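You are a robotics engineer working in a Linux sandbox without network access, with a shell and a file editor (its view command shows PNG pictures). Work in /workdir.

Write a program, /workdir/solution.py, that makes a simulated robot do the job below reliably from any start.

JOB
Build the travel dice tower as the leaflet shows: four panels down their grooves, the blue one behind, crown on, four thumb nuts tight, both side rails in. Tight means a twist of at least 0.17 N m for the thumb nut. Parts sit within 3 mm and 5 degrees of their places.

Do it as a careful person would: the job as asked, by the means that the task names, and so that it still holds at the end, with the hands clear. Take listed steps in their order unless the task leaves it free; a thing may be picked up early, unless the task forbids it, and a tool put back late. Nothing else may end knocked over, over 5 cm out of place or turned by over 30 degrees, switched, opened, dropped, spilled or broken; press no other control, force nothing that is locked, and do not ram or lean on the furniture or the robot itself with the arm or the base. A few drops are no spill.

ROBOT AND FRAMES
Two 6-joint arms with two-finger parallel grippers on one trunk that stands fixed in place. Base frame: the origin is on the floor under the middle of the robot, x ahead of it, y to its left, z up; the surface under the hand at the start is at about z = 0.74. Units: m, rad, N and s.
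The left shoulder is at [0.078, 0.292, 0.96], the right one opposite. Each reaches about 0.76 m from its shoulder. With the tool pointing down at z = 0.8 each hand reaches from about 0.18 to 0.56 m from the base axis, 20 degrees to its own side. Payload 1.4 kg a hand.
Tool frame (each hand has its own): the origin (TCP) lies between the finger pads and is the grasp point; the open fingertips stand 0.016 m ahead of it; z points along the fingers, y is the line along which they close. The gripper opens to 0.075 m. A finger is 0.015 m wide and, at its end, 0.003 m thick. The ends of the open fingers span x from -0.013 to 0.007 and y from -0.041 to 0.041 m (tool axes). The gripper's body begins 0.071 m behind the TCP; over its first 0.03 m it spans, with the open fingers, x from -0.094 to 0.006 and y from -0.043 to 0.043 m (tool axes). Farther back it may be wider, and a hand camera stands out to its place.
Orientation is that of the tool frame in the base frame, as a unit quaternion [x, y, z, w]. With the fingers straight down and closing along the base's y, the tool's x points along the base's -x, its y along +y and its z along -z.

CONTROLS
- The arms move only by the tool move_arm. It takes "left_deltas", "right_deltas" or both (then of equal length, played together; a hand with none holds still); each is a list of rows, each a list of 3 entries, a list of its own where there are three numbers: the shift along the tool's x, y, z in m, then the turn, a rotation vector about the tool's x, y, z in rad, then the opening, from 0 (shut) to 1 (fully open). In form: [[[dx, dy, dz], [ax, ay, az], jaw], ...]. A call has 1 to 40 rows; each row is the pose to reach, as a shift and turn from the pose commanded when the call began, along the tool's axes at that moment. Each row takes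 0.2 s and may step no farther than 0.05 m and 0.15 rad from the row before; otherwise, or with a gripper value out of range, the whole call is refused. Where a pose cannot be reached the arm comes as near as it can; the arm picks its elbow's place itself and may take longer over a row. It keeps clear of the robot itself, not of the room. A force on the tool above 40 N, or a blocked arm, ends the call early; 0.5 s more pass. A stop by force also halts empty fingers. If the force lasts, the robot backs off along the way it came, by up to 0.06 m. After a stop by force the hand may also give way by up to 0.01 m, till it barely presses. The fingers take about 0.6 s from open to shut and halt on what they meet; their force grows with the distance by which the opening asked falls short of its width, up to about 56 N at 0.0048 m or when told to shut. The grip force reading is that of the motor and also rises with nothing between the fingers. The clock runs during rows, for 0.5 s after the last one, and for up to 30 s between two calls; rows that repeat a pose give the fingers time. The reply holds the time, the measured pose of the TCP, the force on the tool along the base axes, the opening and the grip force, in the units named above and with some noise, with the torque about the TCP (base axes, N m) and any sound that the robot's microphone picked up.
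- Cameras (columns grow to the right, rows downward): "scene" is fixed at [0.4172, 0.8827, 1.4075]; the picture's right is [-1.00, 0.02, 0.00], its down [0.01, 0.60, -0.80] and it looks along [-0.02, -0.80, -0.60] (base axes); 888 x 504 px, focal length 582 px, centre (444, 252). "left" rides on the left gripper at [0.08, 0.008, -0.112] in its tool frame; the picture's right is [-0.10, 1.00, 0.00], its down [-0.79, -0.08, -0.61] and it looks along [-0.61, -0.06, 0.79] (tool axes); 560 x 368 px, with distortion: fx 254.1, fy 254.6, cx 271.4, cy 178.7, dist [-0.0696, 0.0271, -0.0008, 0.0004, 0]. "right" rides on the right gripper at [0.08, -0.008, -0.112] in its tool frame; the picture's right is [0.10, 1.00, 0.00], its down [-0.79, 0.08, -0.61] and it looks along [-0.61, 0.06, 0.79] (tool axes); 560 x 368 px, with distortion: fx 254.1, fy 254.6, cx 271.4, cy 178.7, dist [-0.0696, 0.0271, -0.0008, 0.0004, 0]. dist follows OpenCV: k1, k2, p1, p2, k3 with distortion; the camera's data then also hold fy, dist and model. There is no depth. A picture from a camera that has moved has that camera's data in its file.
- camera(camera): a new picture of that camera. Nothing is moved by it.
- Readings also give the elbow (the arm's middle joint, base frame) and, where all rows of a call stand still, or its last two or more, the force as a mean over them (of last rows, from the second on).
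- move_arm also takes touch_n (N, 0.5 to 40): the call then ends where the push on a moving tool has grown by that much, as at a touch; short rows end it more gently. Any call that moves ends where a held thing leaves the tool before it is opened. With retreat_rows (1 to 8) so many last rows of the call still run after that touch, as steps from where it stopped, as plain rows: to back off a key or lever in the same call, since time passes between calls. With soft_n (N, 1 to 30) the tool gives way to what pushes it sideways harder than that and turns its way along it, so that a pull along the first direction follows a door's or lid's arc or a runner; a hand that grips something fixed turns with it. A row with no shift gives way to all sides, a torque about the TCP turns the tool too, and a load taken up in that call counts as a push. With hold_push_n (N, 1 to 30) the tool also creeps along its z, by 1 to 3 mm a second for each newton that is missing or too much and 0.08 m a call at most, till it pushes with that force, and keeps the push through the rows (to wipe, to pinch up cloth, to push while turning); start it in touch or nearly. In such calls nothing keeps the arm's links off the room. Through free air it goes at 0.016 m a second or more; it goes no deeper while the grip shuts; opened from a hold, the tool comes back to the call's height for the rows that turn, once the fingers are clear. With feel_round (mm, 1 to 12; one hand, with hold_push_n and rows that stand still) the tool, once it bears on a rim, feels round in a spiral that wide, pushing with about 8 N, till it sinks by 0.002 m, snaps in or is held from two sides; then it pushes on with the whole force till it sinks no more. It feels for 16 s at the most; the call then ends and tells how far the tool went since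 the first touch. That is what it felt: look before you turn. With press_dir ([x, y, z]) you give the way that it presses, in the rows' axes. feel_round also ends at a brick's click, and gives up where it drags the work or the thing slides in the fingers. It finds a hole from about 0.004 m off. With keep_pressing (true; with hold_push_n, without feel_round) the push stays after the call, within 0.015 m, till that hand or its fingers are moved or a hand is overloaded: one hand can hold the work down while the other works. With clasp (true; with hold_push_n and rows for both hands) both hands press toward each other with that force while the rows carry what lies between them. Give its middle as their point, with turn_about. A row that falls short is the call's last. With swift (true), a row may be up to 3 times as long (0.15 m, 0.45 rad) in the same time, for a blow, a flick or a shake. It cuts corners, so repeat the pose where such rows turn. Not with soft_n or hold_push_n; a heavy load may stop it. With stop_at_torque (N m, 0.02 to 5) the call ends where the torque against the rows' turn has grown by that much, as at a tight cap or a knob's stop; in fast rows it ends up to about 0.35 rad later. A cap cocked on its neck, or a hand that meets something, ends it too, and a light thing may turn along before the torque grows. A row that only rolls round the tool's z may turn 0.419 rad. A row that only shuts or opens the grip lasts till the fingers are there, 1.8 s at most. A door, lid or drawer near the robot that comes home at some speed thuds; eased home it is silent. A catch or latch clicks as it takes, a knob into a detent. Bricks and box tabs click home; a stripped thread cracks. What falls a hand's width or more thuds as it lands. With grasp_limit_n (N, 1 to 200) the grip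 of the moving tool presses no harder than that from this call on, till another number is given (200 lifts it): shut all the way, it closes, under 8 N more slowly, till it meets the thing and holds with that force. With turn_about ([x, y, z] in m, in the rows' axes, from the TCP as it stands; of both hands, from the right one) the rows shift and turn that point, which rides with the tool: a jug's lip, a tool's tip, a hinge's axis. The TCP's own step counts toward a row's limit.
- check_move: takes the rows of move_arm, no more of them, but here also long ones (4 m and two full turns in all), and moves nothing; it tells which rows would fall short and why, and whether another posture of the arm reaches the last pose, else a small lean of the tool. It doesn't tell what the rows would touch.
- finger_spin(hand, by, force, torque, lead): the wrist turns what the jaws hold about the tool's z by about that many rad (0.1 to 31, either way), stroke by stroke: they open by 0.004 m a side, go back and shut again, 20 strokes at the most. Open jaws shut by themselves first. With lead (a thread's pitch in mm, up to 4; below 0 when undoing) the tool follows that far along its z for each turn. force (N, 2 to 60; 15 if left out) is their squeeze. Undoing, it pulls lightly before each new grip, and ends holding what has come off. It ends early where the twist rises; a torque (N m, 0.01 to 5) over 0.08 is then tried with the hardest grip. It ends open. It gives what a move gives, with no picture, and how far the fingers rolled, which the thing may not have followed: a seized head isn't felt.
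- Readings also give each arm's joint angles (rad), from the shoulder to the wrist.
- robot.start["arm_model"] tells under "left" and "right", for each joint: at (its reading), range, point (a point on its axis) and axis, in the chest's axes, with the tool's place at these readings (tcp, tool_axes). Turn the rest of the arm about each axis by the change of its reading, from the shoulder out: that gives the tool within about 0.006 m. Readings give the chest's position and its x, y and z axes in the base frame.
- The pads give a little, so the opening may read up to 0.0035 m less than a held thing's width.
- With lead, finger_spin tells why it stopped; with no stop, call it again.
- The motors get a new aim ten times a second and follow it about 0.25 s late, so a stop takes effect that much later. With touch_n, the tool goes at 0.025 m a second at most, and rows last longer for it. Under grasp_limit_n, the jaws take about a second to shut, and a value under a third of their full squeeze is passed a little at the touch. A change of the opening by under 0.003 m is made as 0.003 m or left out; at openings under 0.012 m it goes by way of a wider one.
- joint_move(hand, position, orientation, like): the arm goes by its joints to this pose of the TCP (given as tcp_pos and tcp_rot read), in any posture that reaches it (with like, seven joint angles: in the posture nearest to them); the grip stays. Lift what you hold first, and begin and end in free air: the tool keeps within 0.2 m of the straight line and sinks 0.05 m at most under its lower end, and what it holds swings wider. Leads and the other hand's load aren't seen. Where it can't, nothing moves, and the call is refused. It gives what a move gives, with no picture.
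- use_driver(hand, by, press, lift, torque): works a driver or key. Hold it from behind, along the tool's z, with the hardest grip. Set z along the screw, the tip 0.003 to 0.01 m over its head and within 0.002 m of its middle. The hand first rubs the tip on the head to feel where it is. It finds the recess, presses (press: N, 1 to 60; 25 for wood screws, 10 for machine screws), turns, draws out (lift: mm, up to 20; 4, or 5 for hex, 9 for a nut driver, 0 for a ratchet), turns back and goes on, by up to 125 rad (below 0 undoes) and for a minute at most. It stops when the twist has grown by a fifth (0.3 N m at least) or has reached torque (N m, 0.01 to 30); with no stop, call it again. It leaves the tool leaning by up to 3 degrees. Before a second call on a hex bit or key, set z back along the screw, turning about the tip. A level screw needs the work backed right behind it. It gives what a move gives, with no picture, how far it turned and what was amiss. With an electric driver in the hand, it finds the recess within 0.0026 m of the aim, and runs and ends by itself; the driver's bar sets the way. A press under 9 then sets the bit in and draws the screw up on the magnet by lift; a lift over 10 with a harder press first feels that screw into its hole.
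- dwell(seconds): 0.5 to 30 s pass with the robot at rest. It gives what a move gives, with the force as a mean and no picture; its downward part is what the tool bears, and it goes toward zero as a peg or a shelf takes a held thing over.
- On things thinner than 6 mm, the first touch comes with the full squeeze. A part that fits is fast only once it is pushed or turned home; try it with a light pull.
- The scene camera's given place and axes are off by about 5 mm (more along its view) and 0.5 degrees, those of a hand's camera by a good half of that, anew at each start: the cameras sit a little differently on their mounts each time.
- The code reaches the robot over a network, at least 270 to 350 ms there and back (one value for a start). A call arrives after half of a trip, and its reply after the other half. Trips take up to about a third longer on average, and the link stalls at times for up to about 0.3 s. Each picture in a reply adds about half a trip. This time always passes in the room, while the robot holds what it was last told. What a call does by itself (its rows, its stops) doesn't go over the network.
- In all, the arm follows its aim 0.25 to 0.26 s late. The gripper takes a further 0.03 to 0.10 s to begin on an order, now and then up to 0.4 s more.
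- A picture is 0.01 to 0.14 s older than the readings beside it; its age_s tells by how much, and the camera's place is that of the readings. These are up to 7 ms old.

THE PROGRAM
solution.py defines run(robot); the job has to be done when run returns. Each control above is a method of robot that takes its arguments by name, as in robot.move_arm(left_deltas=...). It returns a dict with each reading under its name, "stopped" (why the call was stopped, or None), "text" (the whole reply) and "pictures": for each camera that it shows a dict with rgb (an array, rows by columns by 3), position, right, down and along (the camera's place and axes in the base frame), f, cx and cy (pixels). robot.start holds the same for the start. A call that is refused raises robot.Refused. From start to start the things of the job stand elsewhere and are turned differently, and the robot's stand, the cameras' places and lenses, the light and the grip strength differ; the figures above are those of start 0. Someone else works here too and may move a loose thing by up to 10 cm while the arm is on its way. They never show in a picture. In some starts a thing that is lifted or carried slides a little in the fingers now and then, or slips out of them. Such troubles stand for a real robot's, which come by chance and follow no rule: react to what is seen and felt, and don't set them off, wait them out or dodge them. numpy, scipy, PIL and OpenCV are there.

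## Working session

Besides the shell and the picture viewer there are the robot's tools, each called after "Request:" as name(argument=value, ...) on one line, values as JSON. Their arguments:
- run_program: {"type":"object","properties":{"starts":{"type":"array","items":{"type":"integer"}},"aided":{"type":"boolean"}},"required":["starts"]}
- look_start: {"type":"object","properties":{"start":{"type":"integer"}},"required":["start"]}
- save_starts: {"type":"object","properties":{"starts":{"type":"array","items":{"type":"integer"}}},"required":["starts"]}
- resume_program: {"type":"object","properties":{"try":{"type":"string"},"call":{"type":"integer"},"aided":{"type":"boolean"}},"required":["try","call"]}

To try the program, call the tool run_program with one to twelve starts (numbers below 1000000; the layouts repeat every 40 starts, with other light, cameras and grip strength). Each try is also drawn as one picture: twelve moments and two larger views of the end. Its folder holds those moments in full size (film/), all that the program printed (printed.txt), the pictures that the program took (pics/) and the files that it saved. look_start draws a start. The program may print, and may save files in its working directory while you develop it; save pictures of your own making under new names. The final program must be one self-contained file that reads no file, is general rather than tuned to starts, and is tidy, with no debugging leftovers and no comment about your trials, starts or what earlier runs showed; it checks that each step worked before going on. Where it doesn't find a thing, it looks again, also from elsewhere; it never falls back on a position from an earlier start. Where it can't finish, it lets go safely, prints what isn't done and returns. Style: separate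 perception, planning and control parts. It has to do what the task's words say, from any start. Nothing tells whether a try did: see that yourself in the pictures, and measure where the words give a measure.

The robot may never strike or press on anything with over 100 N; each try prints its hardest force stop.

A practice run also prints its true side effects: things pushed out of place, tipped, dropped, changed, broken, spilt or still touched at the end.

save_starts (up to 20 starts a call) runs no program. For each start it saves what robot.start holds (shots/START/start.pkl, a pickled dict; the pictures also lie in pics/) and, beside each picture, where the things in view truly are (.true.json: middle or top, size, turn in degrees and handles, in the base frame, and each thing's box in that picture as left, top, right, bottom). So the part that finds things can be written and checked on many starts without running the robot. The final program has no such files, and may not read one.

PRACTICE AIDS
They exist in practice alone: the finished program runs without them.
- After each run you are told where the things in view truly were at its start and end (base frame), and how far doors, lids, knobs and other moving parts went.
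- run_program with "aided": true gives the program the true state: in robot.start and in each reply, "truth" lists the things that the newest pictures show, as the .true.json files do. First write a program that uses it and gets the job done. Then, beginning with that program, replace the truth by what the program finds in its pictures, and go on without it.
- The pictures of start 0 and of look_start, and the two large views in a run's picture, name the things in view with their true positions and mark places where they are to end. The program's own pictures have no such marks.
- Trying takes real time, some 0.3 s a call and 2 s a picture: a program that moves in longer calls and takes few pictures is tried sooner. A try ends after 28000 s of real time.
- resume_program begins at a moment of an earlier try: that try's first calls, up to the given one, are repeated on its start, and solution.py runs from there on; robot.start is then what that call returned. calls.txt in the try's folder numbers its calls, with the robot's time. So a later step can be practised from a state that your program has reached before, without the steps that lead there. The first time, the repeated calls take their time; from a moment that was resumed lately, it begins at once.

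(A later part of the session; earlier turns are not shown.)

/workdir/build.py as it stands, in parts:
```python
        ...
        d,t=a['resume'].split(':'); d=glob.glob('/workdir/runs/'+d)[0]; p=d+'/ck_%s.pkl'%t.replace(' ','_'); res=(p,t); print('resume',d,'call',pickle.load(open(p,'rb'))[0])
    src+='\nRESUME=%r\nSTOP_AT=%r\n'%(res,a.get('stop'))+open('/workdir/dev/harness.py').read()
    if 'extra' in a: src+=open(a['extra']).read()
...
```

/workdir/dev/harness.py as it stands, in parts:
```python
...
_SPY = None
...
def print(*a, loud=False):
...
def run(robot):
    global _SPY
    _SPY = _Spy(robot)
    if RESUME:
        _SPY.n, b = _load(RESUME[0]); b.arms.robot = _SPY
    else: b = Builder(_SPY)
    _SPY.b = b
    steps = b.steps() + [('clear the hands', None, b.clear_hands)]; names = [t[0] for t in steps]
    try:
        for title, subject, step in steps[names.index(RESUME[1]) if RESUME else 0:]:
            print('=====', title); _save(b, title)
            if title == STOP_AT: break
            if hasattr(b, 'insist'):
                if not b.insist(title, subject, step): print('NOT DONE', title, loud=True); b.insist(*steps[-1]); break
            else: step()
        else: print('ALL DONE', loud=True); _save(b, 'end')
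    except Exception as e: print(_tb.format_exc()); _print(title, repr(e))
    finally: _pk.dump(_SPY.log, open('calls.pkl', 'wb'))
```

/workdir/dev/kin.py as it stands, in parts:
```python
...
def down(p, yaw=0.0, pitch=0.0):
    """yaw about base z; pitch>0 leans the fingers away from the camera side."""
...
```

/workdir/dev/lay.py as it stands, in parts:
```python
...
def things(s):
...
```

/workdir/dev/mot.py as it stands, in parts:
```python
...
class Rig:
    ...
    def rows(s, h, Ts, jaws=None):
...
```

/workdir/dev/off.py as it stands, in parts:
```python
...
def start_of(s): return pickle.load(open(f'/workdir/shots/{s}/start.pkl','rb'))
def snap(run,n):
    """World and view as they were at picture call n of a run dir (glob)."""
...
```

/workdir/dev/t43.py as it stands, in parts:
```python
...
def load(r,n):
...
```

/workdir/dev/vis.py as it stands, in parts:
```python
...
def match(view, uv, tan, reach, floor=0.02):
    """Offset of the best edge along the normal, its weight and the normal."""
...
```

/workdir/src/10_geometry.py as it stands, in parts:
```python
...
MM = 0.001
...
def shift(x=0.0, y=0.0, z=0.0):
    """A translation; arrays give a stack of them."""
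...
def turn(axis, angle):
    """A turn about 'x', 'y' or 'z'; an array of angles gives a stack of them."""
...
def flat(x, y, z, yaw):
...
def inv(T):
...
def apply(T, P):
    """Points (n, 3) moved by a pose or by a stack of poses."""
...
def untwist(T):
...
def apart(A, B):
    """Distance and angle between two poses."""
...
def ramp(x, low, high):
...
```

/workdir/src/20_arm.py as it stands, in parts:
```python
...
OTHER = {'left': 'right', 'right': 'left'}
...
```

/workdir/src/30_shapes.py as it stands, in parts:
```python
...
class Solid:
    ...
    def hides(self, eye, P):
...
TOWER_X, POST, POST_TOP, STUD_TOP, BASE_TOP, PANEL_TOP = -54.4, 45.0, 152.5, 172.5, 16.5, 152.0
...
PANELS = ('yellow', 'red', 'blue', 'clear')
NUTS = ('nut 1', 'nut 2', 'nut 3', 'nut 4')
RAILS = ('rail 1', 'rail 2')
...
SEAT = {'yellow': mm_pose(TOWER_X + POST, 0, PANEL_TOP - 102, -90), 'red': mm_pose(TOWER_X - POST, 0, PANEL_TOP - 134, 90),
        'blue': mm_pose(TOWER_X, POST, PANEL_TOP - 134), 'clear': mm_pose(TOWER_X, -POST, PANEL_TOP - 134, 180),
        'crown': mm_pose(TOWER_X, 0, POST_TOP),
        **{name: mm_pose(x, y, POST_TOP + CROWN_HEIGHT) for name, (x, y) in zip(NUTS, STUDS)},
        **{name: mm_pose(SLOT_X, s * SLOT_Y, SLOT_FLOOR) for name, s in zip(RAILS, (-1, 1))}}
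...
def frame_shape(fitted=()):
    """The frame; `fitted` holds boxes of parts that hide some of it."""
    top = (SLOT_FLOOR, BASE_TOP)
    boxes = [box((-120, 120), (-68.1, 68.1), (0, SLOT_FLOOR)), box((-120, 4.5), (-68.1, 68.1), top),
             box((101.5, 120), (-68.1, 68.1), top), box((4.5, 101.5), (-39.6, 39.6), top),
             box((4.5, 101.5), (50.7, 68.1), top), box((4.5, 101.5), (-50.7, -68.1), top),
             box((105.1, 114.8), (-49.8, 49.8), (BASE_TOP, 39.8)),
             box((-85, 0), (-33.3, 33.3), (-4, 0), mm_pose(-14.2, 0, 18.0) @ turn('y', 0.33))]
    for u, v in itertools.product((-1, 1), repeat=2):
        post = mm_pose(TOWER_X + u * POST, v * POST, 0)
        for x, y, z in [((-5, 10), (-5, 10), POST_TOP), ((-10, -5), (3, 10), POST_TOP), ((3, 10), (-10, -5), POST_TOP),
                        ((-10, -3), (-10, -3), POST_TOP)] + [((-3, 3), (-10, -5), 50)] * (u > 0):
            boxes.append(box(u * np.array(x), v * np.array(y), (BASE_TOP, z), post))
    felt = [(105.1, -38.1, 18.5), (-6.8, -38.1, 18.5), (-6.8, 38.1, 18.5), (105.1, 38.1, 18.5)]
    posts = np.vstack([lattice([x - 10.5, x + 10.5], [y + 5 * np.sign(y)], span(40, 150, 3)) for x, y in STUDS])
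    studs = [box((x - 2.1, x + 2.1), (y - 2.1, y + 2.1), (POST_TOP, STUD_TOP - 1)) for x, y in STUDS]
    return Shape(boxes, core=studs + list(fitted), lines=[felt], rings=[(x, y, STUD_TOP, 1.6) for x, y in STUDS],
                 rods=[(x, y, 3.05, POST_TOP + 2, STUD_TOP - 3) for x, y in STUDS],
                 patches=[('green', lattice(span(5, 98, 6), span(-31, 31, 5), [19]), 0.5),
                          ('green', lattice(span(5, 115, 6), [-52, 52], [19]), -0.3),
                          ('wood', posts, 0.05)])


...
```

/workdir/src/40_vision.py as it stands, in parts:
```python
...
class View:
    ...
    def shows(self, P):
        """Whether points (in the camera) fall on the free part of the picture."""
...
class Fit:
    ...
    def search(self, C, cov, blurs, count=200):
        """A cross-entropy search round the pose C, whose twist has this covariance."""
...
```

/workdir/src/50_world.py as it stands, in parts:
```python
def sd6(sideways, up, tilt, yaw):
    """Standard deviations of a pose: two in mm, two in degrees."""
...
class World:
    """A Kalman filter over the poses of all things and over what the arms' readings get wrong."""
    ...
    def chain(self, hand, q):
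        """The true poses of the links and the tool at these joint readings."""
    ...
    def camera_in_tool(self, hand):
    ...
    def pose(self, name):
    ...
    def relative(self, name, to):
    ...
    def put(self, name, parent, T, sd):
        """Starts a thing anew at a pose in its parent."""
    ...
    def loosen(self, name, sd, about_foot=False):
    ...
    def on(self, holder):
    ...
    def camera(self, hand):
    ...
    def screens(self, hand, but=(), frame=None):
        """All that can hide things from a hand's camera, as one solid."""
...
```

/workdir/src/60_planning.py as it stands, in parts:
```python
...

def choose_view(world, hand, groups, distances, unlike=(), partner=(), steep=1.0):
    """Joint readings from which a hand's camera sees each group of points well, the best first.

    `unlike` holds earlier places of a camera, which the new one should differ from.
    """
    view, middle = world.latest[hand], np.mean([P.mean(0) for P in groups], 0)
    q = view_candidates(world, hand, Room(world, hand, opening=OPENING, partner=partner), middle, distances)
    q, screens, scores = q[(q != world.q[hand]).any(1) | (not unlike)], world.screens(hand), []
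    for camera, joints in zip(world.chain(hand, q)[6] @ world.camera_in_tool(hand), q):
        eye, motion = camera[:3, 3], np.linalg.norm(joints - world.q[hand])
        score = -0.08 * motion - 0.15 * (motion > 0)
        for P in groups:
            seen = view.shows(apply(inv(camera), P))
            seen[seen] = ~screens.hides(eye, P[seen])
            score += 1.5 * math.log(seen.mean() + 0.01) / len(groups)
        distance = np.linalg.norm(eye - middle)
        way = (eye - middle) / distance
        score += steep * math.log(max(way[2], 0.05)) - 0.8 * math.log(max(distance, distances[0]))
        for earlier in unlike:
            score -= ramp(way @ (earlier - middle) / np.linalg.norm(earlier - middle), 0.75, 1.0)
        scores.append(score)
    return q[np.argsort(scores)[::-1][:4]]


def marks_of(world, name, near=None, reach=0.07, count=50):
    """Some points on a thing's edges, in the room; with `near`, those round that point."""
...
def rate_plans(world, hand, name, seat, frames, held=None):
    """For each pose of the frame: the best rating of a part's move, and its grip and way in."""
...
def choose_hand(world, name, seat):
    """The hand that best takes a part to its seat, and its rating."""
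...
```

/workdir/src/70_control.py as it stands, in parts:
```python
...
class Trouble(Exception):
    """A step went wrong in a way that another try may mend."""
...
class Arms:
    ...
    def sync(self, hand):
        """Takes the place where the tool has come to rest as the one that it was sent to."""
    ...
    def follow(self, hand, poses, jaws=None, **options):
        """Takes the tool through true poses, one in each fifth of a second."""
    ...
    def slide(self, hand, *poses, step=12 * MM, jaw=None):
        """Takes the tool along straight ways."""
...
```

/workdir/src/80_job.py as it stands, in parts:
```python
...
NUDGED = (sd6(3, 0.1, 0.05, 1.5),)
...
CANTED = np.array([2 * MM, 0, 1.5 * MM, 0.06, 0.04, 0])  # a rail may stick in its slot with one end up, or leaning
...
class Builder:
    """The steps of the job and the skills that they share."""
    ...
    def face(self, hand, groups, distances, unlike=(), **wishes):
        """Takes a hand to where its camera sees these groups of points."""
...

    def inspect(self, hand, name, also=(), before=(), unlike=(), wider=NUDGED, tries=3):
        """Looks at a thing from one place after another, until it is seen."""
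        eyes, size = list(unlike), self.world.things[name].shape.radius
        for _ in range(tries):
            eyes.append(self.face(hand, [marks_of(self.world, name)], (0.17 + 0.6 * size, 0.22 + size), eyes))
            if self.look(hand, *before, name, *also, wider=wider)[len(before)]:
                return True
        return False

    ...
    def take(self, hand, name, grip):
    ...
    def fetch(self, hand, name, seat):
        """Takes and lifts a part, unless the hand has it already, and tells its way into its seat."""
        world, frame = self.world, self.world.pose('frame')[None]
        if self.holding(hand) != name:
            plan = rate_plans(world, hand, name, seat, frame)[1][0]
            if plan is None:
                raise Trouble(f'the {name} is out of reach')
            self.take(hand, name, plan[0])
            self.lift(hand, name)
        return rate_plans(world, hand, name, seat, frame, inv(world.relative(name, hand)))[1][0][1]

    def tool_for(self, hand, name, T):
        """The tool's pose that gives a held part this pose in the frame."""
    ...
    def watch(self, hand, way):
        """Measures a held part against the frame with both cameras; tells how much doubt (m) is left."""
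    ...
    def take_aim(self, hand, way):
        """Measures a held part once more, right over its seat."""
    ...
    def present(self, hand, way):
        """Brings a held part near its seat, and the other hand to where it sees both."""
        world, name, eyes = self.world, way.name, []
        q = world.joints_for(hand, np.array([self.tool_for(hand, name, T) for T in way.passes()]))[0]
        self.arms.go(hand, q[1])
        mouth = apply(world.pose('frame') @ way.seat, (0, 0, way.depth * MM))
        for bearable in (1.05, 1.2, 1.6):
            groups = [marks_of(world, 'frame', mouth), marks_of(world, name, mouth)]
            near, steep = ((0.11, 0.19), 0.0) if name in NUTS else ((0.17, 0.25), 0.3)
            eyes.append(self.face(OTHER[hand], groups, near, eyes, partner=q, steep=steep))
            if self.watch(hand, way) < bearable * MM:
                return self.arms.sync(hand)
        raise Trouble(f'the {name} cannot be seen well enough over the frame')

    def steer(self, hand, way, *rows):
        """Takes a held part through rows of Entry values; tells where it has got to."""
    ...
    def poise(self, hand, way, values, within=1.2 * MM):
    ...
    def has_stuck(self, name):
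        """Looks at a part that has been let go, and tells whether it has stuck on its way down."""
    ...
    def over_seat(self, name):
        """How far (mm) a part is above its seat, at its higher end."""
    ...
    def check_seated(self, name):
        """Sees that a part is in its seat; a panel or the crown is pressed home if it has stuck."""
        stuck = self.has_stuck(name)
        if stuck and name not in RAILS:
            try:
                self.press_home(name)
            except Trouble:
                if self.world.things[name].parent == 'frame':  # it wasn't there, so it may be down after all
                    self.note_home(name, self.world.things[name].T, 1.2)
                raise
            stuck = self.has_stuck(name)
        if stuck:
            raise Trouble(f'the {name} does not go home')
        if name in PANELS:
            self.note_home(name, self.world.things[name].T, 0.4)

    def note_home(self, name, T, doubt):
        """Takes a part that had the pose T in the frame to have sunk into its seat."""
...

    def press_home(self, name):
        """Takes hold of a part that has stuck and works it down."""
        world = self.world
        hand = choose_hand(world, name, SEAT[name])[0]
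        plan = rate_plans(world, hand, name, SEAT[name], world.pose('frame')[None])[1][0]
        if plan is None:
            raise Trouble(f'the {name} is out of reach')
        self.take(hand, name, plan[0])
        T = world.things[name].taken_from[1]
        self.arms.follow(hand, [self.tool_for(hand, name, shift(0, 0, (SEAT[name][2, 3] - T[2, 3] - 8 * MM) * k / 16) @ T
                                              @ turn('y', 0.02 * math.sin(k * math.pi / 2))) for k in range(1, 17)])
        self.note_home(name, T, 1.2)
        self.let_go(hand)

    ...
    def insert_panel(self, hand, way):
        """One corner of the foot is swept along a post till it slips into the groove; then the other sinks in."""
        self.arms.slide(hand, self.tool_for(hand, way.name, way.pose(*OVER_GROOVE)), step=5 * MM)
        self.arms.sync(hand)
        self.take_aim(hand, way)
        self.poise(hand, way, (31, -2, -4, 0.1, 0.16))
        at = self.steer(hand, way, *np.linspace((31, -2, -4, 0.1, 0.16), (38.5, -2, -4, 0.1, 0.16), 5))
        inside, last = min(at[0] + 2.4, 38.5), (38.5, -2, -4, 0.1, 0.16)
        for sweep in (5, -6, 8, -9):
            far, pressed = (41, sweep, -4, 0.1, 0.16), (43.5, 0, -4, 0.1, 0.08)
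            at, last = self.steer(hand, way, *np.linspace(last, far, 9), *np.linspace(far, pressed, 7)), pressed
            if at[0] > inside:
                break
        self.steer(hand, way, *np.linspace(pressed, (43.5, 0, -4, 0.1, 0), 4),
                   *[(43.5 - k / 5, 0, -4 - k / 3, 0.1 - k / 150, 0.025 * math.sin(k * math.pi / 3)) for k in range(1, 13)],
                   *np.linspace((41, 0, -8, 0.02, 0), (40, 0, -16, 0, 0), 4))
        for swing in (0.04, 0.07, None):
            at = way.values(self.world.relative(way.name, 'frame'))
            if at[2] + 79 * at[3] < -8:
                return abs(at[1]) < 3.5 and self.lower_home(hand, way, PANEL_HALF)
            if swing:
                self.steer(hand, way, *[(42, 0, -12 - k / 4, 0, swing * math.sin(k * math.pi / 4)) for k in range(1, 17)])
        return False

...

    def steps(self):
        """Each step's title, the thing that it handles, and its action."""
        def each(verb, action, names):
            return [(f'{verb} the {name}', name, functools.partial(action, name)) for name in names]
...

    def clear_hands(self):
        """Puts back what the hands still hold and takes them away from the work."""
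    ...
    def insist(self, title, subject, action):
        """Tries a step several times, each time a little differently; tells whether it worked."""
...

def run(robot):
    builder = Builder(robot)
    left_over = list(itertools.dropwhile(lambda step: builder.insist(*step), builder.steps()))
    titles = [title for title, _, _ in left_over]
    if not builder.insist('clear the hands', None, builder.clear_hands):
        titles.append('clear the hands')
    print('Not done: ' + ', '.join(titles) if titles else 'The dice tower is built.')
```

View /workdir/v/m.png

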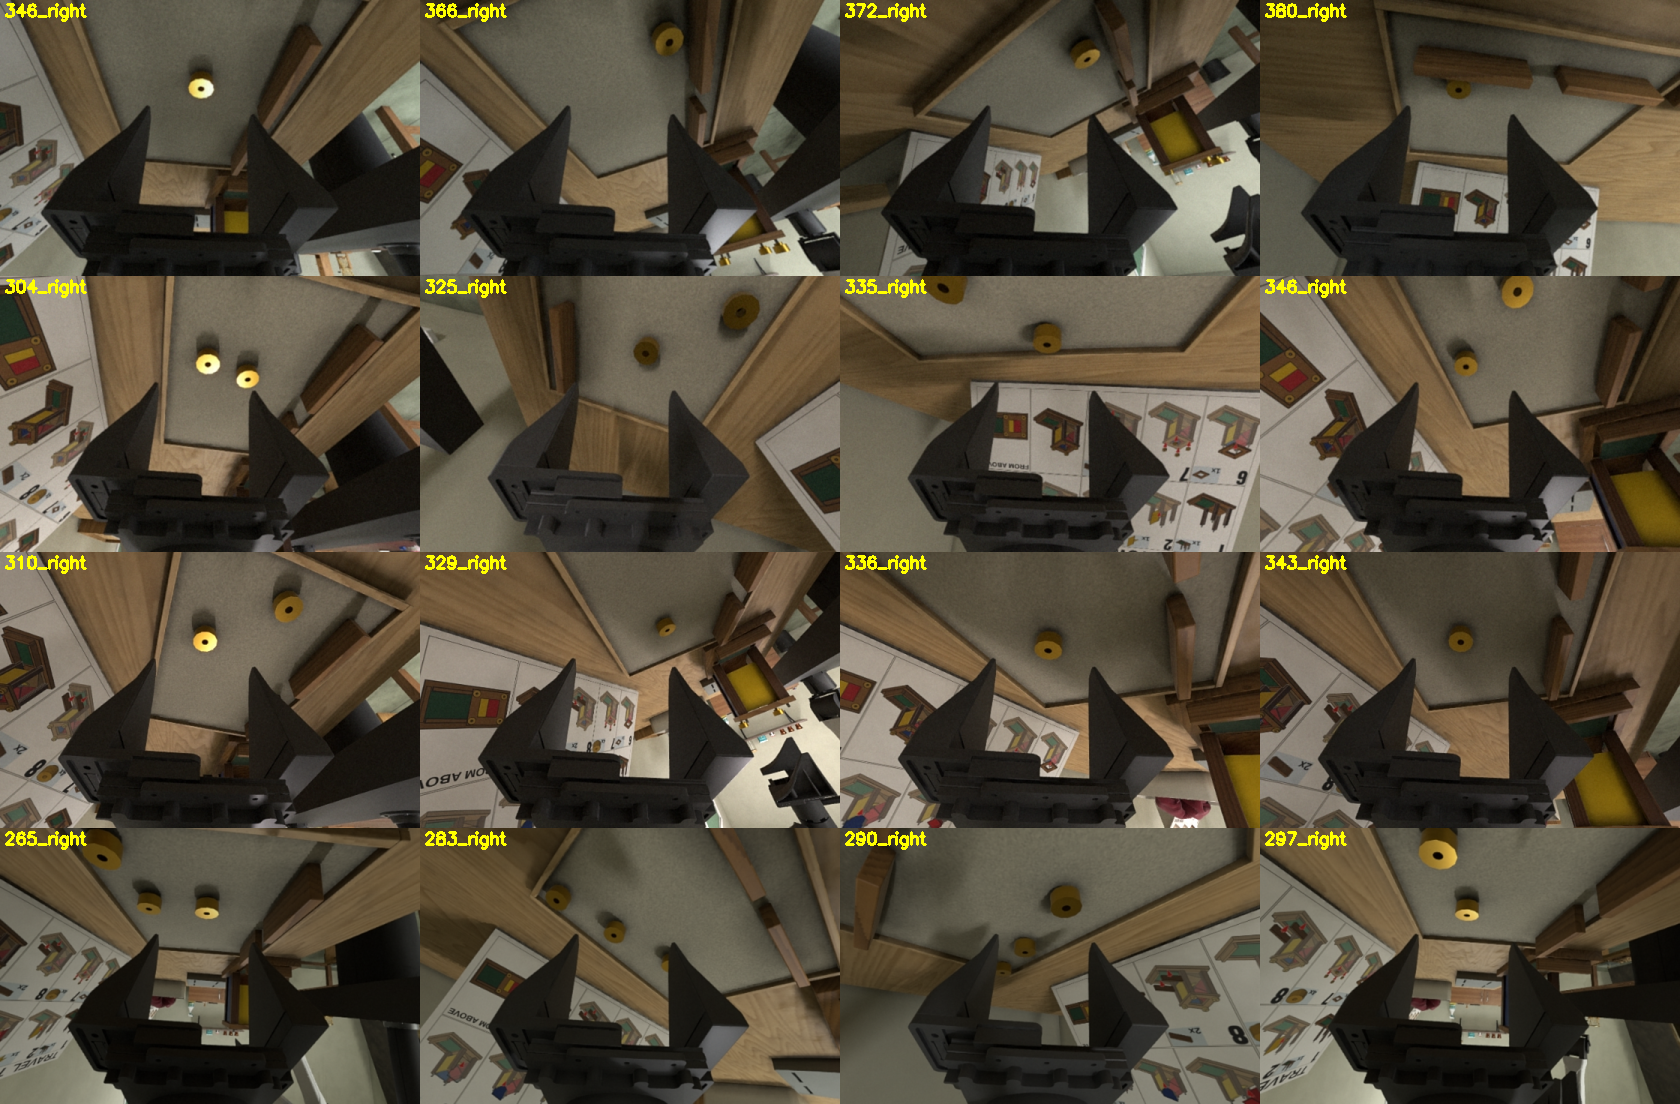

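```bash
cd /workdir; cat > _t.py <<'EOF'
from dev.ed import *
sub(30, "('wood', posts, 0.05)", "('brown', posts, 0.05)")
sub(60, "def choose_view(world, hand, groups, distances, unlike=(), partner=(), steep=1.0):", "def choose_view(world, hand, groups, distances, unlike=(), partner=(), steep=1.0, facing=None):")
sub(60, "    `unlike` holds earlier places of a camera, which the new one should differ from.\n", "    `unlike` holds earlier places of a camera, which the new one should differ from; `facing` names a flat part\n    that should not be seen edge-on.\n")
sub(60, """        for earlier in unlike:
            score -= ramp(way""", """        if facing:
            score += 0.5 * math.log(np.clip(abs(way @ world.pose(facing)[:3, 1]), 0.1, 0.55))
        for earlier in unlike:
            score -= ramp(way""")
sub(80, """            near, steep = ((0.11, 0.19), 0.0) if name in NUTS else ((0.17, 0.25), 0.3)
            eyes.append(self.face(OTHER[hand], groups, near, eyes, partner=q, steep=steep))""",
"""            near, steep = ((0.11, 0.19), 0.0) if name in NUTS else ((0.17, 0.25), 0.3)
            eyes.append(self.face(OTHER[hand], groups, near, eyes, partner=q, steep=steep, facing=name in PANELS and name))""")
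sub(80, "abs(at[1]) < 3.5 and", "abs(at[1]) < 4 and")
sub(80, "def inspect(self, hand, name, also=(), before=(), unlike=(), wider=NUDGED, tries=3):", "def inspect(self, hand, name, also=(), before=(), unlike=(), wider=NUDGED, tries=3, **wishes):")
sub(80, "(0.17 + 0.6 * size, 0.22 + size), eyes))", "(0.17 + 0.6 * size, 0.22 + size), eyes, **wishes))")
sub(80, '''        stuck = self.has_stuck(name)
        if stuck and name not in RAILS:
            try:
                self.press_home(name)
            except Trouble:
                if self.world.things[name].parent == 'frame':  # it wasn't there, so it may be down after all
                    self.note_home(name, self.world.things[name].T, 1.2)
                raise
            stuck = self.has_stuck(name)
        if stuck:
            raise Trouble(f'the {name} does not go home')
''', '''        if self.has_stuck(name):
            (self.measure_afresh if name in RAILS else self.press_home)(name)
            if self.has_stuck(name):
                raise Trouble(f'the {name} does not go home')
''')
sub(80, '''        """Sees that a part is in its seat; a panel or the crown is pressed home if it has stuck."""''',
 '''        """Sees that a part is in its seat; if it seems stuck, a rail is measured afresh and another part pressed home."""''')
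sub(80, '''        if plan is None:
            raise Trouble(f'the {name} is out of reach')
        self.take(hand, name, plan[0])
        T = world.things[name].taken_from[1]
''', '''        T = world.things[name].T
        self.note_home...
''') if 0 else None
cut(80, "    def press_home(self, name):", "        self.arms.follow(hand, [self.tool_for(hand, name, shift(0, 0, (SEAT[name][2, 3] - T[2, 3]", '''    def measure_afresh(self, name):
        """Looks at a rail in its slot from beside, with doubt enough for both its seat and the pose that it seemed to have."""
        world, eyes = self.world, []
        seemed = world.things[name].T
        seat = min((SEAT[name], SEAT[name] @ turn('z', math.pi)), key=lambda T: apart(T, seemed)[1])
        world.put(name, 'frame', seat, sd6(0.5, 1.2, 0.3, 0.3))
        world.loosen(name, np.maximum(CANTED, 0.7 * np.abs(untwist(inv(seat) @ seemed))), about_foot=True)
        for _ in range(2):
            self.inspect('right', name, before=['frame'], unlike=eyes, wider=(), tries=2, steep=0.3, facing=name)
            eyes.append(world.camera('right')[0][:3, 3])

    def press_home(self, name):
        """Takes hold of a part that has stuck and works it down."""
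        world = self.world
        hand = choose_hand(world, name, SEAT[name])[0]
        plan = rate_plans(world, hand, name, SEAT[name], world.pose('frame')[None])[1][0]
        try:
            if plan is None:
                raise Trouble(f'the {name} is out of reach')
            self.take(hand, name, plan[0])
        except Trouble:
            self.note_home(name, world.things[name].T, 1.2)  # it wasn't there, so it may be down after all
            raise
        T = world.things[name].taken_from[1]
''')
cut(80, "    def steps(self):", "    def clear_hands(self):", '''    def stages(self):
        """Lists of steps that do not depend on each other; a step is a title, the thing that it handles, and an action."""
        def each(verb, action, names):
            return [(f'{verb} the {name}', name, functools.partial(action, name)) for name in names]
        in_order = [('learn the cameras', None, self.learn_cameras), ('find the kit', None, self.survey),
                    ('set the frame', 'frame', self.place_frame), *each('fit', self.fit_part, PANELS + ('crown',))]
        return [[step] for step in in_order] + [each('fit', self.fit_part, NUTS), each('tighten', self.screw_down, NUTS),
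                                                each('fit', self.fit_part, RAILS)]

''')
s=open('src/80_job.py').read()
s=s[:s.index("def run(robot):")]+'''def run(robot):
    builder, not_done = Builder(robot), []
    clear = 'clear the hands', None, builder.clear_hands
    for stage in builder.stages():
        if not_done:
            not_done += [title for title, _, _ in stage]
            continue
        for step in stage:
            if not builder.insist(*step):
                not_done.append(step[0])
                builder.insist(*clear)
    if not builder.insist(*clear):
        not_done.append(clear[0])
    print('Not done: ' + ', '.join(not_done) if not_done else 'The dice tower is built.')
'''
open('src/80_job.py','w').write(s)
h=open('dev/harness.py').read()
h=h.replace("steps = b.steps() + [","steps = sum(b.stages(), []) + [")
open('dev/harness.py','w').write(h)
EOF
python _t.py; rm _t.py; diff -r bak/src_035 src; awk 'length>125 {print FILENAME": "FNR": "length}' src/*.py; grep -n "'wood'" src/*.py
```

```text
diff -r bak/src_035/30_shapes.py src/30_shapes.py
176c176
<                           ('wood', posts, 0.05)])
---
>                           ('brown', posts, 0.05)])
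diff -r bak/src_035/60_planning.py src/60_planning.py
145c145
< def choose_view(world, hand, groups, distances, unlike=(), partner=(), steep=1.0):
---
> def choose_view(world, hand, groups, distances, unlike=(), partner=(), steep=1.0, facing=None):
148c148,149
<     `unlike` holds earlier places of a camera, which the new one should differ from.
---
>     `unlike` holds earlier places of a camera, which the new one should differ from; `facing` names a flat part
>     that should not be seen edge-on.
162a164,165
>         if facing:
>             score += 0.5 * math.log(np.clip(abs(way @ world.pose(facing)[:3, 1]), 0.1, 0.55))
diff -r bak/src_035/80_job.py src/80_job.py
61c61
<     def inspect(self, hand, name, also=(), before=(), unlike=(), wider=NUDGED, tries=3):
---
>     def inspect(self, hand, name, also=(), before=(), unlike=(), wider=NUDGED, tries=3, **wishes):
65c65
<             eyes.append(self.face(hand, [marks_of(self.world, name)], (0.17 + 0.6 * size, 0.22 + size), eyes))
---
>             eyes.append(self.face(hand, [marks_of(self.world, name)], (0.17 + 0.6 * size, 0.22 + size), eyes, **wishes))
296c296
<             eyes.append(self.face(OTHER[hand], groups, near, eyes, partner=q, steep=steep))
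---
>             eyes.append(self.face(OTHER[hand], groups, near, eyes, partner=q, steep=steep, facing=name in PANELS and name))
371,382c371,375
<         """Sees that a part is in its seat; a panel or the crown is pressed home if it has stuck."""
<         stuck = self.has_stuck(name)
<         if stuck and name not in RAILS:
<             try:
<                 self.press_home(name)
<             except Trouble:
<                 if self.world.things[name].parent == 'frame':  # it wasn't there, so it may be down after all
<                     self.note_home(name, self.world.things[name].T, 1.2)
<                 raise
<             stuck = self.has_stuck(name)
<         if stuck:
<             raise Trouble(f'the {name} does not go home')
---
>         """Sees that a part is in its seat; if it seems stuck, a rail is measured afresh and another part pressed home."""
>         if self.has_stuck(name):
>             (self.measure_afresh if name in RAILS else self.press_home)(name)
>             if self.has_stuck(name):
>                 raise Trouble(f'the {name} does not go home')
389a383,393
>     def measure_afresh(self, name):
>         """Looks at a rail in its slot from beside, with doubt enough for both its seat and the pose that it seemed to have."""
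>         world, eyes = self.world, []
>         seemed = world.things[name].T
>         seat = min((SEAT[name], SEAT[name] @ turn('z', math.pi)), key=lambda T: apart(T, seemed)[1])
>         world.put(name, 'frame', seat, sd6(0.5, 1.2, 0.3, 0.3))
>         world.loosen(name, np.maximum(CANTED, 0.7 * np.abs(untwist(inv(seat) @ seemed))), about_foot=True)
>         for _ in range(2):
>             self.inspect('right', name, before=['frame'], unlike=eyes, wider=(), tries=2, steep=0.3, facing=name)
>             eyes.append(world.camera('right')[0][:3, 3])
> 
395,397c399,405
<         if plan is None:
<             raise Trouble(f'the {name} is out of reach')
<         self.take(hand, name, plan[0])
---
>         try:
>             if plan is None:
>                 raise Trouble(f'the {name} is out of reach')
>             self.take(hand, name, plan[0])
>         except Trouble:
>             self.note_home(name, world.things[name].T, 1.2)  # it wasn't there, so it may be down after all
>             raise
438c446
<                 return abs(at[1]) < 3.5 and self.lower_home(hand, way, PANEL_HALF)
---
>                 return abs(at[1]) < 4 and self.lower_home(hand, way, PANEL_HALF)
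714,715c722,723
<     def steps(self):
<         """Each step's title, the thing that it handles, and its action."""
---
>     def stages(self):
>         """Lists of steps that do not depend on each other; a step is a title, the thing that it handles, and an action."""
718,720c726,729
<         return [('learn the cameras', None, self.learn_cameras), ('find the kit', None, self.survey),
<                 ('set the frame', 'frame', self.place_frame), *each('fit', self.fit_part, PANELS + ('crown',) + NUTS),
<                 *each('tighten', self.screw_down, NUTS), *each('fit', self.fit_part, RAILS)]
---
>         in_order = [('learn the cameras', None, self.learn_cameras), ('find the kit', None, self.survey),
>                     ('set the frame', 'frame', self.place_frame), *each('fit', self.fit_part, PANELS + ('crown',))]
>         return [[step] for step in in_order] + [each('fit', self.fit_part, NUTS), each('tighten', self.screw_down, NUTS),
>                                                 each('fit', self.fit_part, RAILS)]
746,751c755,767
<     builder = Builder(robot)
<     left_over = list(itertools.dropwhile(lambda step: builder.insist(*step), builder.steps()))
<     titles = [title for title, _, _ in left_over]
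<     if not builder.insist('clear the hands', None, builder.clear_hands):
<         titles.append('clear the hands')
<     print('Not done: ' + ', '.join(titles) if titles else 'The dice tower is built.')
---
>     builder, not_done = Builder(robot), []
>     clear = 'clear the hands', None, builder.clear_hands
>     for stage in builder.stages():
>         if not_done:
>             not_done += [title for title, _, _ in stage]
>             continue
>         for step in stage:
>             if not builder.insist(*step):
>                 not_done.append(step[0])
>                 builder.insist(*clear)
>     if not builder.insist(*clear):
>         not_done.append(clear[0])
>     print('Not done: ' + ', '.join(not_done) if not_done else 'The dice tower is built.')
src/80_job.py: 384: 127
src/30_shapes.py:214:    return Shape(boxes, patches=[('wood', rim(124, 91, 6.5), -0.4), ('plain', rim(152, 120, 0.5), -0.4)], step=4)
src/40_vision.py:13:    'wood': lambda r, g, b: ramp(r - b, 0.24, 0.4) * ramp(r - g, 0.07, 0.14),
src/40_vision.py:15:    'plain': lambda r, g, b: 1 - COLOURS['wood'](r, g, b),
src/50_world.py:411:            if len(P) >= 6 and view.sample(view.colour('wood'), view.project(P)).mean() > 0.5:
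```

```bash
cd /workdir; python - <<'EOF'
from dev.ed import *
sub(80, '"""Looks at a rail in its slot from beside, with doubt enough for both its seat and the pose that it seemed to have."""', '"""Looks at a rail from beside, with doubt enough for both its seat and the pose that it seemed to have."""')
EOF
cat > dev/t46.py <<'EOF'
exec(open('dev/off.py').read())
import re
for r in sys.argv[1:]:
    d=_g.glob('runs/'+r)[0]; step=None; out=''
    for l in open(d+'/log.txt'):
        m=re.search(r'===== (.*)',l)
        if m: step=m[1].split()[-1]; first=True
        m=re.match(r'\[(\d+) .*watch ',l)
        if m and step in('blue','clear') and first:
            first=False; n=int(m[1]); w,v=snap(r,n); eye=v.hand; hand=OTHER[eye]
            ck=pickle.load(open(d+'/ck_fit_the_%s.pkl'%step,'rb')); w.q[eye]=ck[3]['q'][eye]
            mouth=apply(w.pose('frame')@SEAT[step],(0,0,POST_TOP*MM-SEAT[step][2,3]))
            groups=[marks_of(w,'frame',mouth),marks_of(w,step,mouth)]; out+='  '+step
            for facing in(None,step):
                w.rng=np.random.default_rng(1)
                q=choose_view(w,eye,groups,(0.17,0.25),[],steep=0.3,facing=facing)[0]
                cam=w.chain(eye,q)[6]@w.camera_in_tool(eye); way=cam[:3,3]-np.mean([P.mean(0) for P in groups],0); dist=np.linalg.norm(way); way/=dist
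                fr=[(v.shows(apply(inv(cam),P))&~w.screens(eye).hides(cam[:3,3],P)).mean() for P in groups]
                out+=' [f%.2f up%.2f d%.2f %.2f %.2f]'%(abs(way@w.pose(step)[:3,1]),way[2],dist,*fr)
    print(r[-3:],out,flush=True)
EOF
(python dev/t46.py 036_start390 036_start310 034_start203 034_start204 034_start205 034_start209 034_start211 > /tmp/a.txt &  python dev/t46.py 034_start215 034_start217 034_start219 034_start225 034_start226 034_start233 034_start239 > /tmp/b.txt; wait); cat /tmp/a.txt /tmp/b.txt
cat > dev/x_rstuck.py <<'EOF'

# ---- dev: rails only, with a false or a true stuck rail
import re as _re
_K = int(_re.search(r'start(\d+)', _os.getcwd())[1]) // 1000 % 2
_MODE = dict(zip(RAILS, [('false', 'rim'), ('rim', 'lean')][_K]))
_stages = Builder.stages
Builder.stages = lambda b: [[s for s in st if s[1] in (None, 'frame') + RAILS] for st in _stages(b)]
_ins, _ent, _stuck = Builder.insert_rail, Builder.has_entered, Builder.has_stuck
def _ins2(b, hand, way):
    mode = _MODE.get(way.name)
    if mode == 'rim':
        b.arms.slide(hand, b.tool_for(hand, way.name, way.pose(45, 0, 7, 0.08)), step=5 * MM); b.arms.sync(hand)
        b.take_aim(hand, way); b.poise(hand, way, (45, 0, 3, 0.08))
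        b.steer(hand, way, *[(45, 1.5 * math.sin(k * math.pi / 3), 2 - 0.8 * k, 0.078) for k in range(1, 13)])
        return True
    r = _ins(b, hand, way)
    if mode == 'lean': b.steer(hand, way, *[(48, 0, -7, 0, 0, x) for x in (0.1, 0.2, 0.3, 0.3)])
    return r
Builder.insert_rail = _ins2
Builder.has_entered = lambda b, hand, way: _ent(b, hand, way) or way.name in _MODE
def _stuck2(b, name):
    r = _stuck(b, name); w = b.world
    if _MODE.pop(name, None) == 'false':
        w.things[name].T = shift(-5 * MM, 0, 5 * MM) @ w.things[name].T @ turn('y', 0.08); r = True
    c = w.pose(name)[:3, 3]
    print('check', name, r, 'over %.1f lean %.2f' % (b.over_seat(name), w.relative(name, 'frame')[1, 2]),
          [(x['centre'][2], x.get('tilt')) for x in _SPY.truth or [] if 'rail' in x['name'] and np.linalg.norm(np.array(x['centre'])[:2] - c[:2]) < 0.035], loud=True)
    return r
Builder.has_stuck = _stuck2
EOF
python build.py extra=dev/x_rstuck.py
```

```text
390   blue [f0.36 up0.81 d0.30 0.54 0.58] [f0.52 up0.63 d0.21 0.54 0.58]  clear [f0.03 up0.68 d0.22 0.66 1.00] [f0.54 up0.21 d0.24 0.56 0.88]
310   blue [f0.61 up0.67 d0.25 0.54 0.60] [f0.61 up0.67 d0.25 0.54 0.60]  clear [f0.02 up0.67 d0.22 0.44 1.00] [f0.44 up0.34 d0.24 0.58 1.00]
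203   blue [f0.58 up0.63 d0.21 0.54 0.60] [f0.58 up0.63 d0.21 0.54 0.60]  clear [f0.46 up0.71 d0.25 0.44 1.00] [f0.46 up0.71 d0.25 0.44 1.00]
204   blue [f0.59 up0.63 d0.21 0.54 0.60] [f0.59 up0.63 d0.21 0.54 0.60]  clear [f0.09 up0.70 d0.22 0.44 1.00] [f0.45 up0.31 d0.26 0.62 1.00]
205   blue [f0.46 up0.77 d0.27 0.54 0.64] [f0.63 up0.55 d0.24 0.54 0.60]  clear [f0.11 up0.67 d0.22 0.44 1.00] [f0.57 up0.29 d0.24 0.56 1.00]
209   blue [f0.56 up0.63 d0.21 0.54 0.62] [f0.56 up0.63 d0.21 0.54 0.62]  clear [f0.27 up0.55 d0.22 0.44 1.00] [f0.63 up0.24 d0.24 0.60 0.96]
211   blue [f0.59 up0.63 d0.21 0.54 0.62] [f0.59 up0.63 d0.21 0.54 0.62]  clear [f0.18 up0.80 d0.21 0.46 1.00] [f0.70 up0.29 d0.24 0.60 1.00]
215   blue [f0.66 up0.63 d0.21 0.54 0.64] [f0.66 up0.63 d0.21 0.54 0.64]  clear [f0.08 up0.80 d0.21 0.44 1.00] [f0.60 up0.45 d0.22 0.56 1.00]
217   blue [f0.64 up0.63 d0.21 0.54 0.58] [f0.64 up0.63 d0.21 0.54 0.58]  clear [f0.20 up0.70 d0.22 0.44 1.00] [f0.37 up0.63 d0.21 0.42 0.98]
219   blue [f0.55 up0.63 d0.21 0.54 0.60] [f0.55 up0.63 d0.21 0.54 0.60]  clear [f0.02 up0.68 d0.22 0.66 1.00] [f0.48 up0.35 d0.24 0.56 0.94]
225   blue [f0.56 up0.63 d0.21 0.54 0.58] [f0.56 up0.63 d0.21 0.54 0.58]  clear [f0.23 up0.68 d0.22 0.64 1.00] [f0.23 up0.68 d0.22 0.64 1.00]
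226   blue [f0.59 up0.63 d0.21 0.54 0.62] [f0.59 up0.63 d0.21 0.54 0.62]  clear [f0.18 up0.84 d0.20 0.46 1.00] [f0.56 up0.49 d0.25 0.64 1.00]
233   blue [f0.53 up0.63 d0.21 0.54 0.66] [f0.53 up0.63 d0.21 0.54 0.66]  clear [f0.02 up0.68 d0.22 0.66 1.00] [f0.39 up0.65 d0.19 0.44 1.00]
239   blue [f0.51 up0.67 d0.25 0.54 0.60] [f0.51 up0.67 d0.25 0.54 0.60]  clear [f0.33 up0.52 d0.23 0.44 1.00] [f0.51 up0.71 d0.25 0.42 1.00]
```

```bash
cd /workdir; cat > dev/t47.py <<'EOF'
exec(open('dev/off.py').read())
import re
w=World(start_of(0)); rows=[]
for r in sorted(_g.glob('runs/03[1346]_start*')):
    step=None; last=None; prev=None
    for l in open(r+'/log.txt'):
        m=re.search(r'===== (.*)',l)
        if m: step=m[1].split()[-1]; prev=None
        if step!='clear': continue
        m=re.match(r'\[(\d+) .*see r clear (\w+) \((\S+)',l)
        if m: last=(int(m[1]),m[2]=='True',float(m[3]))
        m=re.match(r'\[(\d+) .*watch \[(.*?)\] doubt (\S+)',l)
        if m and last and last[0]==int(m[1]):
            S=pickle.load(open(r+'/p%04d.pkl'%last[0],'rb'))
            w.x,w.P,w.q,w.opening,w.mount=S['x'],S['P'],S['q'],S['opening'],S['mount']
            for kk,(p,T) in S['things'].items(): w.things[kk].parent,w.things[kk].T=p,T
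            eye=w.camera('right')[0][:3,3]; T=w.pose(step); way=eye-T[:3,3]; way/=np.linalg.norm(way)
            rows.append((abs(way@T[:3,1]),way[2],last[1],last[2],min(float(m[3]),9)))
R=np.array(rows,float)
for f in((0,.2),(.2,.35),(.35,1)):
    for u in((-1,.4),(.4,1)):
        m=(R[:,0]>=f[0])&(R[:,0]<f[1])&(R[:,1]>=u[0])&(R[:,1]<u[1])
        if m.any(): print('face',f,'up',u,m.sum(),'seen %.2f merit %.2f doubt %.2f'%(R[m,2].mean(),np.median(R[m,3]),np.median(R[m,4])))
EOF
python dev/t47.py
```

```text
face (0, 0.2) up (-1, 0.4) 4 seen 1.00 merit 0.69 doubt 1.04
face (0, 0.2) up (0.4, 1) 21 seen 1.00 merit 0.71 doubt 1.54
face (0.2, 0.35) up (-1, 0.4) 8 seen 0.75 merit 0.57 doubt 0.97
face (0.2, 0.35) up (0.4, 1) 23 seen 0.96 merit 0.72 doubt 1.02
face (0.35, 1) up (-1, 0.4) 29 seen 0.93 merit 0.59 doubt 0.72
face (0.35, 1) up (0.4, 1) 33 seen 1.00 merit 0.71 doubt 0.64
```

```bash
cd /workdir; python - <<'EOF'
from dev.ed import *
sub(80, """            eyes.append(self.face(OTHER[hand], groups, near, eyes, partner=q, steep=steep, facing=name in PANELS and name))
            if self.watch(hand, way) < bearable * MM:
""", """            facing = name if name in PANELS and eyes else None
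            eyes.append(self.face(OTHER[hand], groups, near, eyes, partner=q, steep=steep, facing=facing))
            edge_on = name in PANELS and not facing and squareness(world.pose(name), eyes[0]) < 0.35
            if self.watch(hand, way) < bearable * MM and not edge_on:
""")
sub(60, "            score += 0.5 * math.log(np.clip(abs(way @ world.pose(facing)[:3, 1]), 0.1, 0.55))", "            score += 0.5 * math.log(np.clip(squareness(world.pose(facing), eye), 0.1, 0.55))")
sub(60, "def choose_view(", '''def squareness(T, eye):
    """How squarely a flat part at the pose T is seen from a point: 0 edge-on, 1 face-on."""
    way = apply(inv(T), eye)
    return abs(way[1]) / np.linalg.norm(way)


def choose_view(''')
EOF
python build.py extra=dev/x_rstuck.py; python - <<'EOF'
exec(open('/workdir/dev/off.py').read())
print(squareness(flat(0.3,0,0.9,0.3),np.array([0.3,0.2,1.0])))
EOF
```

```text
0.8544789324283376
```

Request:
run_program(starts=[2030,3030,2005,3013], aided=true)

```text
start 2030: the program ran to its end; ended at 281 s after 110 calls; force stops 0; side effects: none; picture: runs/037_start2030/film.png
truly, at the start (base frame, m): tower frame middle [0.331, 0.125, 0.827], turned -75.0 degrees; short yellow panel middle [0.318, 0.46, 0.798], turned -92.0 degrees; clear panel middle [0.338, 0.343, 0.815], turned -92.0 degrees; blue panel middle [0.428, 0.455, 0.815], turned -92.0 degrees; tall red panel middle [0.398, 0.341, 0.814], turned -92.0 degrees; square crown middle [0.429, -0.127, 0.752], turned -84.0 degrees; side rail middle [0.349, -0.25, 0.761], turned -84.0 degrees; side rail middle [0.337, -0.125, 0.761], turned -84.0 degrees; thumb nut middle [0.478, -0.222, 0.753], turned -84.0 degrees; thumb nut middle [0.483, -0.277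, 0.753], turned -84.0 degrees; thumb nut middle [0.424, -0.215, 0.753], turned 9.0 degrees; thumb nut middle [0.426, -0.283, 0.753], turned -84.0 degrees; panel stand middle [0.371, 0.4, 0.753], turned -92.0 degrees; fittings tray middle [0.412, -0.181, 0.746], turned -84.0 degrees
truly, at the end (base frame, m): tower frame middle [0.342, 0.093, 0.827], turned -80.0 degrees; short yellow panel middle [0.318, 0.46, 0.798], turned -92.0 degrees; clear panel middle [0.338, 0.343, 0.815], turned -92.0 degrees; blue panel middle [0.428, 0.455, 0.815], turned -92.0 degrees; tall red panel middle [0.398, 0.341, 0.814], turned -92.0 degrees; square crown middle [0.429, -0.127, 0.752], turned -84.0 degrees; side rail middle [0.307, 0.034, 0.766], turned -80.0 degrees; side rail middle [0.396, 0.049, 0.766], turned -80.0 degrees; thumb nut middle [0.478, -0.222, 0.753], turned -84.0 degrees; thumb nut middle [0.483, -0.277, 0.753], turned -84.0 degrees; thumb nut middle [0.424, -0.215, 0.753], turned 9.0 degrees; thumb nut middle [0.426, -0.283, 0.753], turned -84.0 degrees; panel stand middle [0.371, 0.4, 0.753], turned -92.0 degrees; fittings tray middle [0.412, -0.181, 0.746], turned -84.0 degrees
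check rail 1 True over 10.6 lean -0.01 [(0.766, 0)]
check rail 1 False over -0.3 lean 0.00 [(0.766, 0)]
check rail 2 False over -0.3 lean -0.01 [(0.766, 0)]
ALL DONE

start 3030: the program ran to its end; ended at 304 s after 113 calls; force stops 0; side effects: none; picture: runs/037_start3030/film.png
truly, at the start (base frame, m): tower frame middle [0.331, 0.125, 0.827], turned -75.0 degrees; short yellow panel middle [0.318, 0.46, 0.798], turned -92.0 degrees; clear panel middle [0.338, 0.343, 0.815], turned -92.0 degrees; blue panel middle [0.428, 0.455, 0.815], turned -92.0 degrees; tall red panel middle [0.398, 0.341, 0.814], turned -92.0 degrees; square crown middle [0.429, -0.127, 0.752], turned -84.0 degrees; side rail middle [0.349, -0.25, 0.761], turned -84.0 degrees; side rail middle [0.337, -0.125, 0.761], turned -84.0 degrees; thumb nut middle [0.478, -0.221, 0.753], turned -84.0 degrees; thumb nut middle [0.483, -0.277, 0.753], turned -84.0 degrees; thumb nut middle [0.424, -0.215, 0.753], turned 9.0 degrees; thumb nut middle [0.426, -0.283, 0.753], turned -84.0 degrees; panel stand middle [0.371, 0.4, 0.753], turned -92.0 degrees; fittings tray middle [0.413, -0.181, 0.746], turned -84.0 degrees
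truly, at the end (base frame, m): tower frame middle [0.292, 0.094, 0.827], turned -91.0 degrees; short yellow panel middle [0.318, 0.46, 0.798], turned -92.0 degrees; clear panel middle [0.338, 0.343, 0.815], turned -92.0 degrees; blue panel middle [0.428, 0.455, 0.815], turned -92.0 degrees; tall red panel middle [0.398, 0.341, 0.814], turned -92.0 degrees; square crown middle [0.429, -0.127, 0.752], turned -84.0 degrees; side rail middle [0.337, 0.042, 0.766], turned -91.0 degrees; side rail middle [0.247, 0.042, 0.766], turned -90.0 degrees; thumb nut middle [0.478, -0.221, 0.753], turned -84.0 degrees; thumb nut middle [0.483, -0.277, 0.753], turned -84.0 degrees; thumb nut middle [0.424, -0.215, 0.753], turned 9.0 degrees; thumb nut middle [0.426, -0.283, 0.753], turned -84.0 degrees; panel stand middle [0.371, 0.4, 0.753], turned -92.0 degrees; fittings tray middle [0.413, -0.181, 0.746], turned -84.0 degrees
check rail 1 False over -0.3 lean -0.01 [(0.766, 0)]
check rail 2 False over -0.6 lean 0.00 [(0.766, 0)]
ALL DONE

start 2005: the program ran to its end; ended at 304 s after 110 calls; force stops 0; side effects: none; picture: runs/037_start2005/film.png
truly, at the start (base frame, m): tower frame middle [0.519, -0.028, 0.827], turned -162.0 degrees; short yellow panel middle [0.42, 0.303, 0.798], turned -96.0 degrees; clear panel middle [0.434, 0.185, 0.815], turned -96.0 degrees; blue panel middle [0.53, 0.293, 0.815], turned -96.0 degrees; tall red panel middle [0.493, 0.18, 0.814], turned -96.0 degrees; square crown middle [0.515, -0.28, 0.752], turned -84.0 degrees; side rail middle [0.436, -0.404, 0.761], turned -84.0 degrees; side rail middle [0.423, -0.279, 0.761], turned -84.0 degrees; thumb nut middle [0.576, -0.364, 0.753], turned 155.0 degrees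; thumb nut middle [0.571, -0.43, 0.753], turned -84.0 degrees; thumb nut middle [0.507, -0.38, 0.753], turned -84.0 degrees; thumb nut middle [0.513, -0.436, 0.753], turned -84.0 degrees; panel stand middle [0.469, 0.24, 0.753], turned -96.0 degrees; fittings tray middle [0.499, -0.334, 0.746], turned -84.0 degrees
truly, at the end (base frame, m): tower frame middle [0.361, -0.022, 0.827], turned -90.0 degrees; short yellow panel middle [0.42, 0.303, 0.798], turned -96.0 degrees; clear panel middle [0.434, 0.185, 0.815], turned -96.0 degrees; blue panel middle [0.53, 0.293, 0.815], turned -96.0 degrees; tall red panel middle [0.493, 0.18, 0.814], turned -96.0 degrees; square crown middle [0.515, -0.28, 0.752], turned -84.0 degrees; side rail middle [0.406, -0.075, 0.766], turned 90.0 degrees; side rail middle [0.316, -0.074, 0.766], turned 90.0 degrees; thumb nut middle [0.576, -0.364, 0.753], turned 155.0 degrees; thumb nut middle [0.571, -0.43, 0.753], turned -84.0 degrees; thumb nut middle [0.507, -0.38, 0.753], turned -84.0 degrees; thumb nut middle [0.513, -0.436, 0.753], turned -84.0 degrees; fittings tray middle [0.499, -0.334, 0.746], turned -84.0 degrees; panel stand middle [0.469, 0.24, 0.753], turned -96.0 degrees
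check rail 1 True over 8.8 lean 0.01 [(0.766, 0)]
check rail 1 False over -0.7 lean -0.03 [(0.766, 0)]
check rail 2 False over -0.2 lean -0.02 [(0.766, 0)]
ALL DONE

start 3013: the program ran to its end; ended at 289 s after 110 calls; force stops 0; side effects: none; picture: runs/037_start3013/film.png
truly, at the start (base frame, m): tower frame middle [0.452, 0.087, 0.827], turned 21.0 degrees; short yellow panel middle [0.392, 0.39, 0.798], turned -78.0 degrees; clear panel middle [0.44, 0.281, 0.815], turned -78.0 degrees; blue panel middle [0.5, 0.412, 0.815], turned -78.0 degrees; tall red panel middle [0.498, 0.293, 0.814], turned -78.0 degrees; square crown middle [0.522, -0.173, 0.752], turned -90.0 degrees; side rail middle [0.43, -0.288, 0.761], turned -90.0 degrees; side rail middle [0.43, -0.162, 0.761], turned -90.0 degrees; thumb nut middle [0.561, -0.272, 0.753], turned -90.0 degrees; thumb nut middle [0.561, -0.328, 0.753], turned -90.0 degrees; thumb nut middle [0.512, -0.284, 0.753], turned -31.0 degrees; thumb nut middle [0.503, -0.328, 0.753], turned -90.0 degrees; panel stand middle [0.458, 0.344, 0.753], turned -78.0 degrees; fittings tray middle [0.5, -0.225, 0.746], turned -90.0 degrees
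truly, at the end (base frame, m): tower frame middle [0.364, 0.058, 0.827], turned -81.0 degrees; short yellow panel middle [0.392, 0.39, 0.798], turned -78.0 degrees; clear panel middle [0.44, 0.281, 0.815], turned -78.0 degrees; blue panel middle [0.5, 0.412, 0.815], turned -78.0 degrees; tall red panel middle [0.498, 0.293, 0.814], turned -78.0 degrees; square crown middle [0.522, -0.173, 0.752], turned -90.0 degrees; side rail middle [0.416, 0.015, 0.766], turned -81.0 degrees; side rail middle [0.328, -0.001, 0.766], turned -81.0 degrees; thumb nut middle [0.561, -0.272, 0.753], turned -90.0 degrees; thumb nut middle [0.561, -0.328, 0.753], turned -90.0 degrees; thumb nut middle [0.512, -0.284, 0.753], turned -31.0 degrees; thumb nut middle [0.503, -0.328, 0.753], turned -90.0 degrees; panel stand middle [0.458, 0.344, 0.753], turned -78.0 degrees; fittings tray middle [0.5, -0.225, 0.746], turned -90.0 degrees
check rail 1 False over -0.6 lean 0.01 [(0.766, 0)]
check rail 2 False over -0.9 lean -0.03 [(0.766, 0)]
ALL DONE
```

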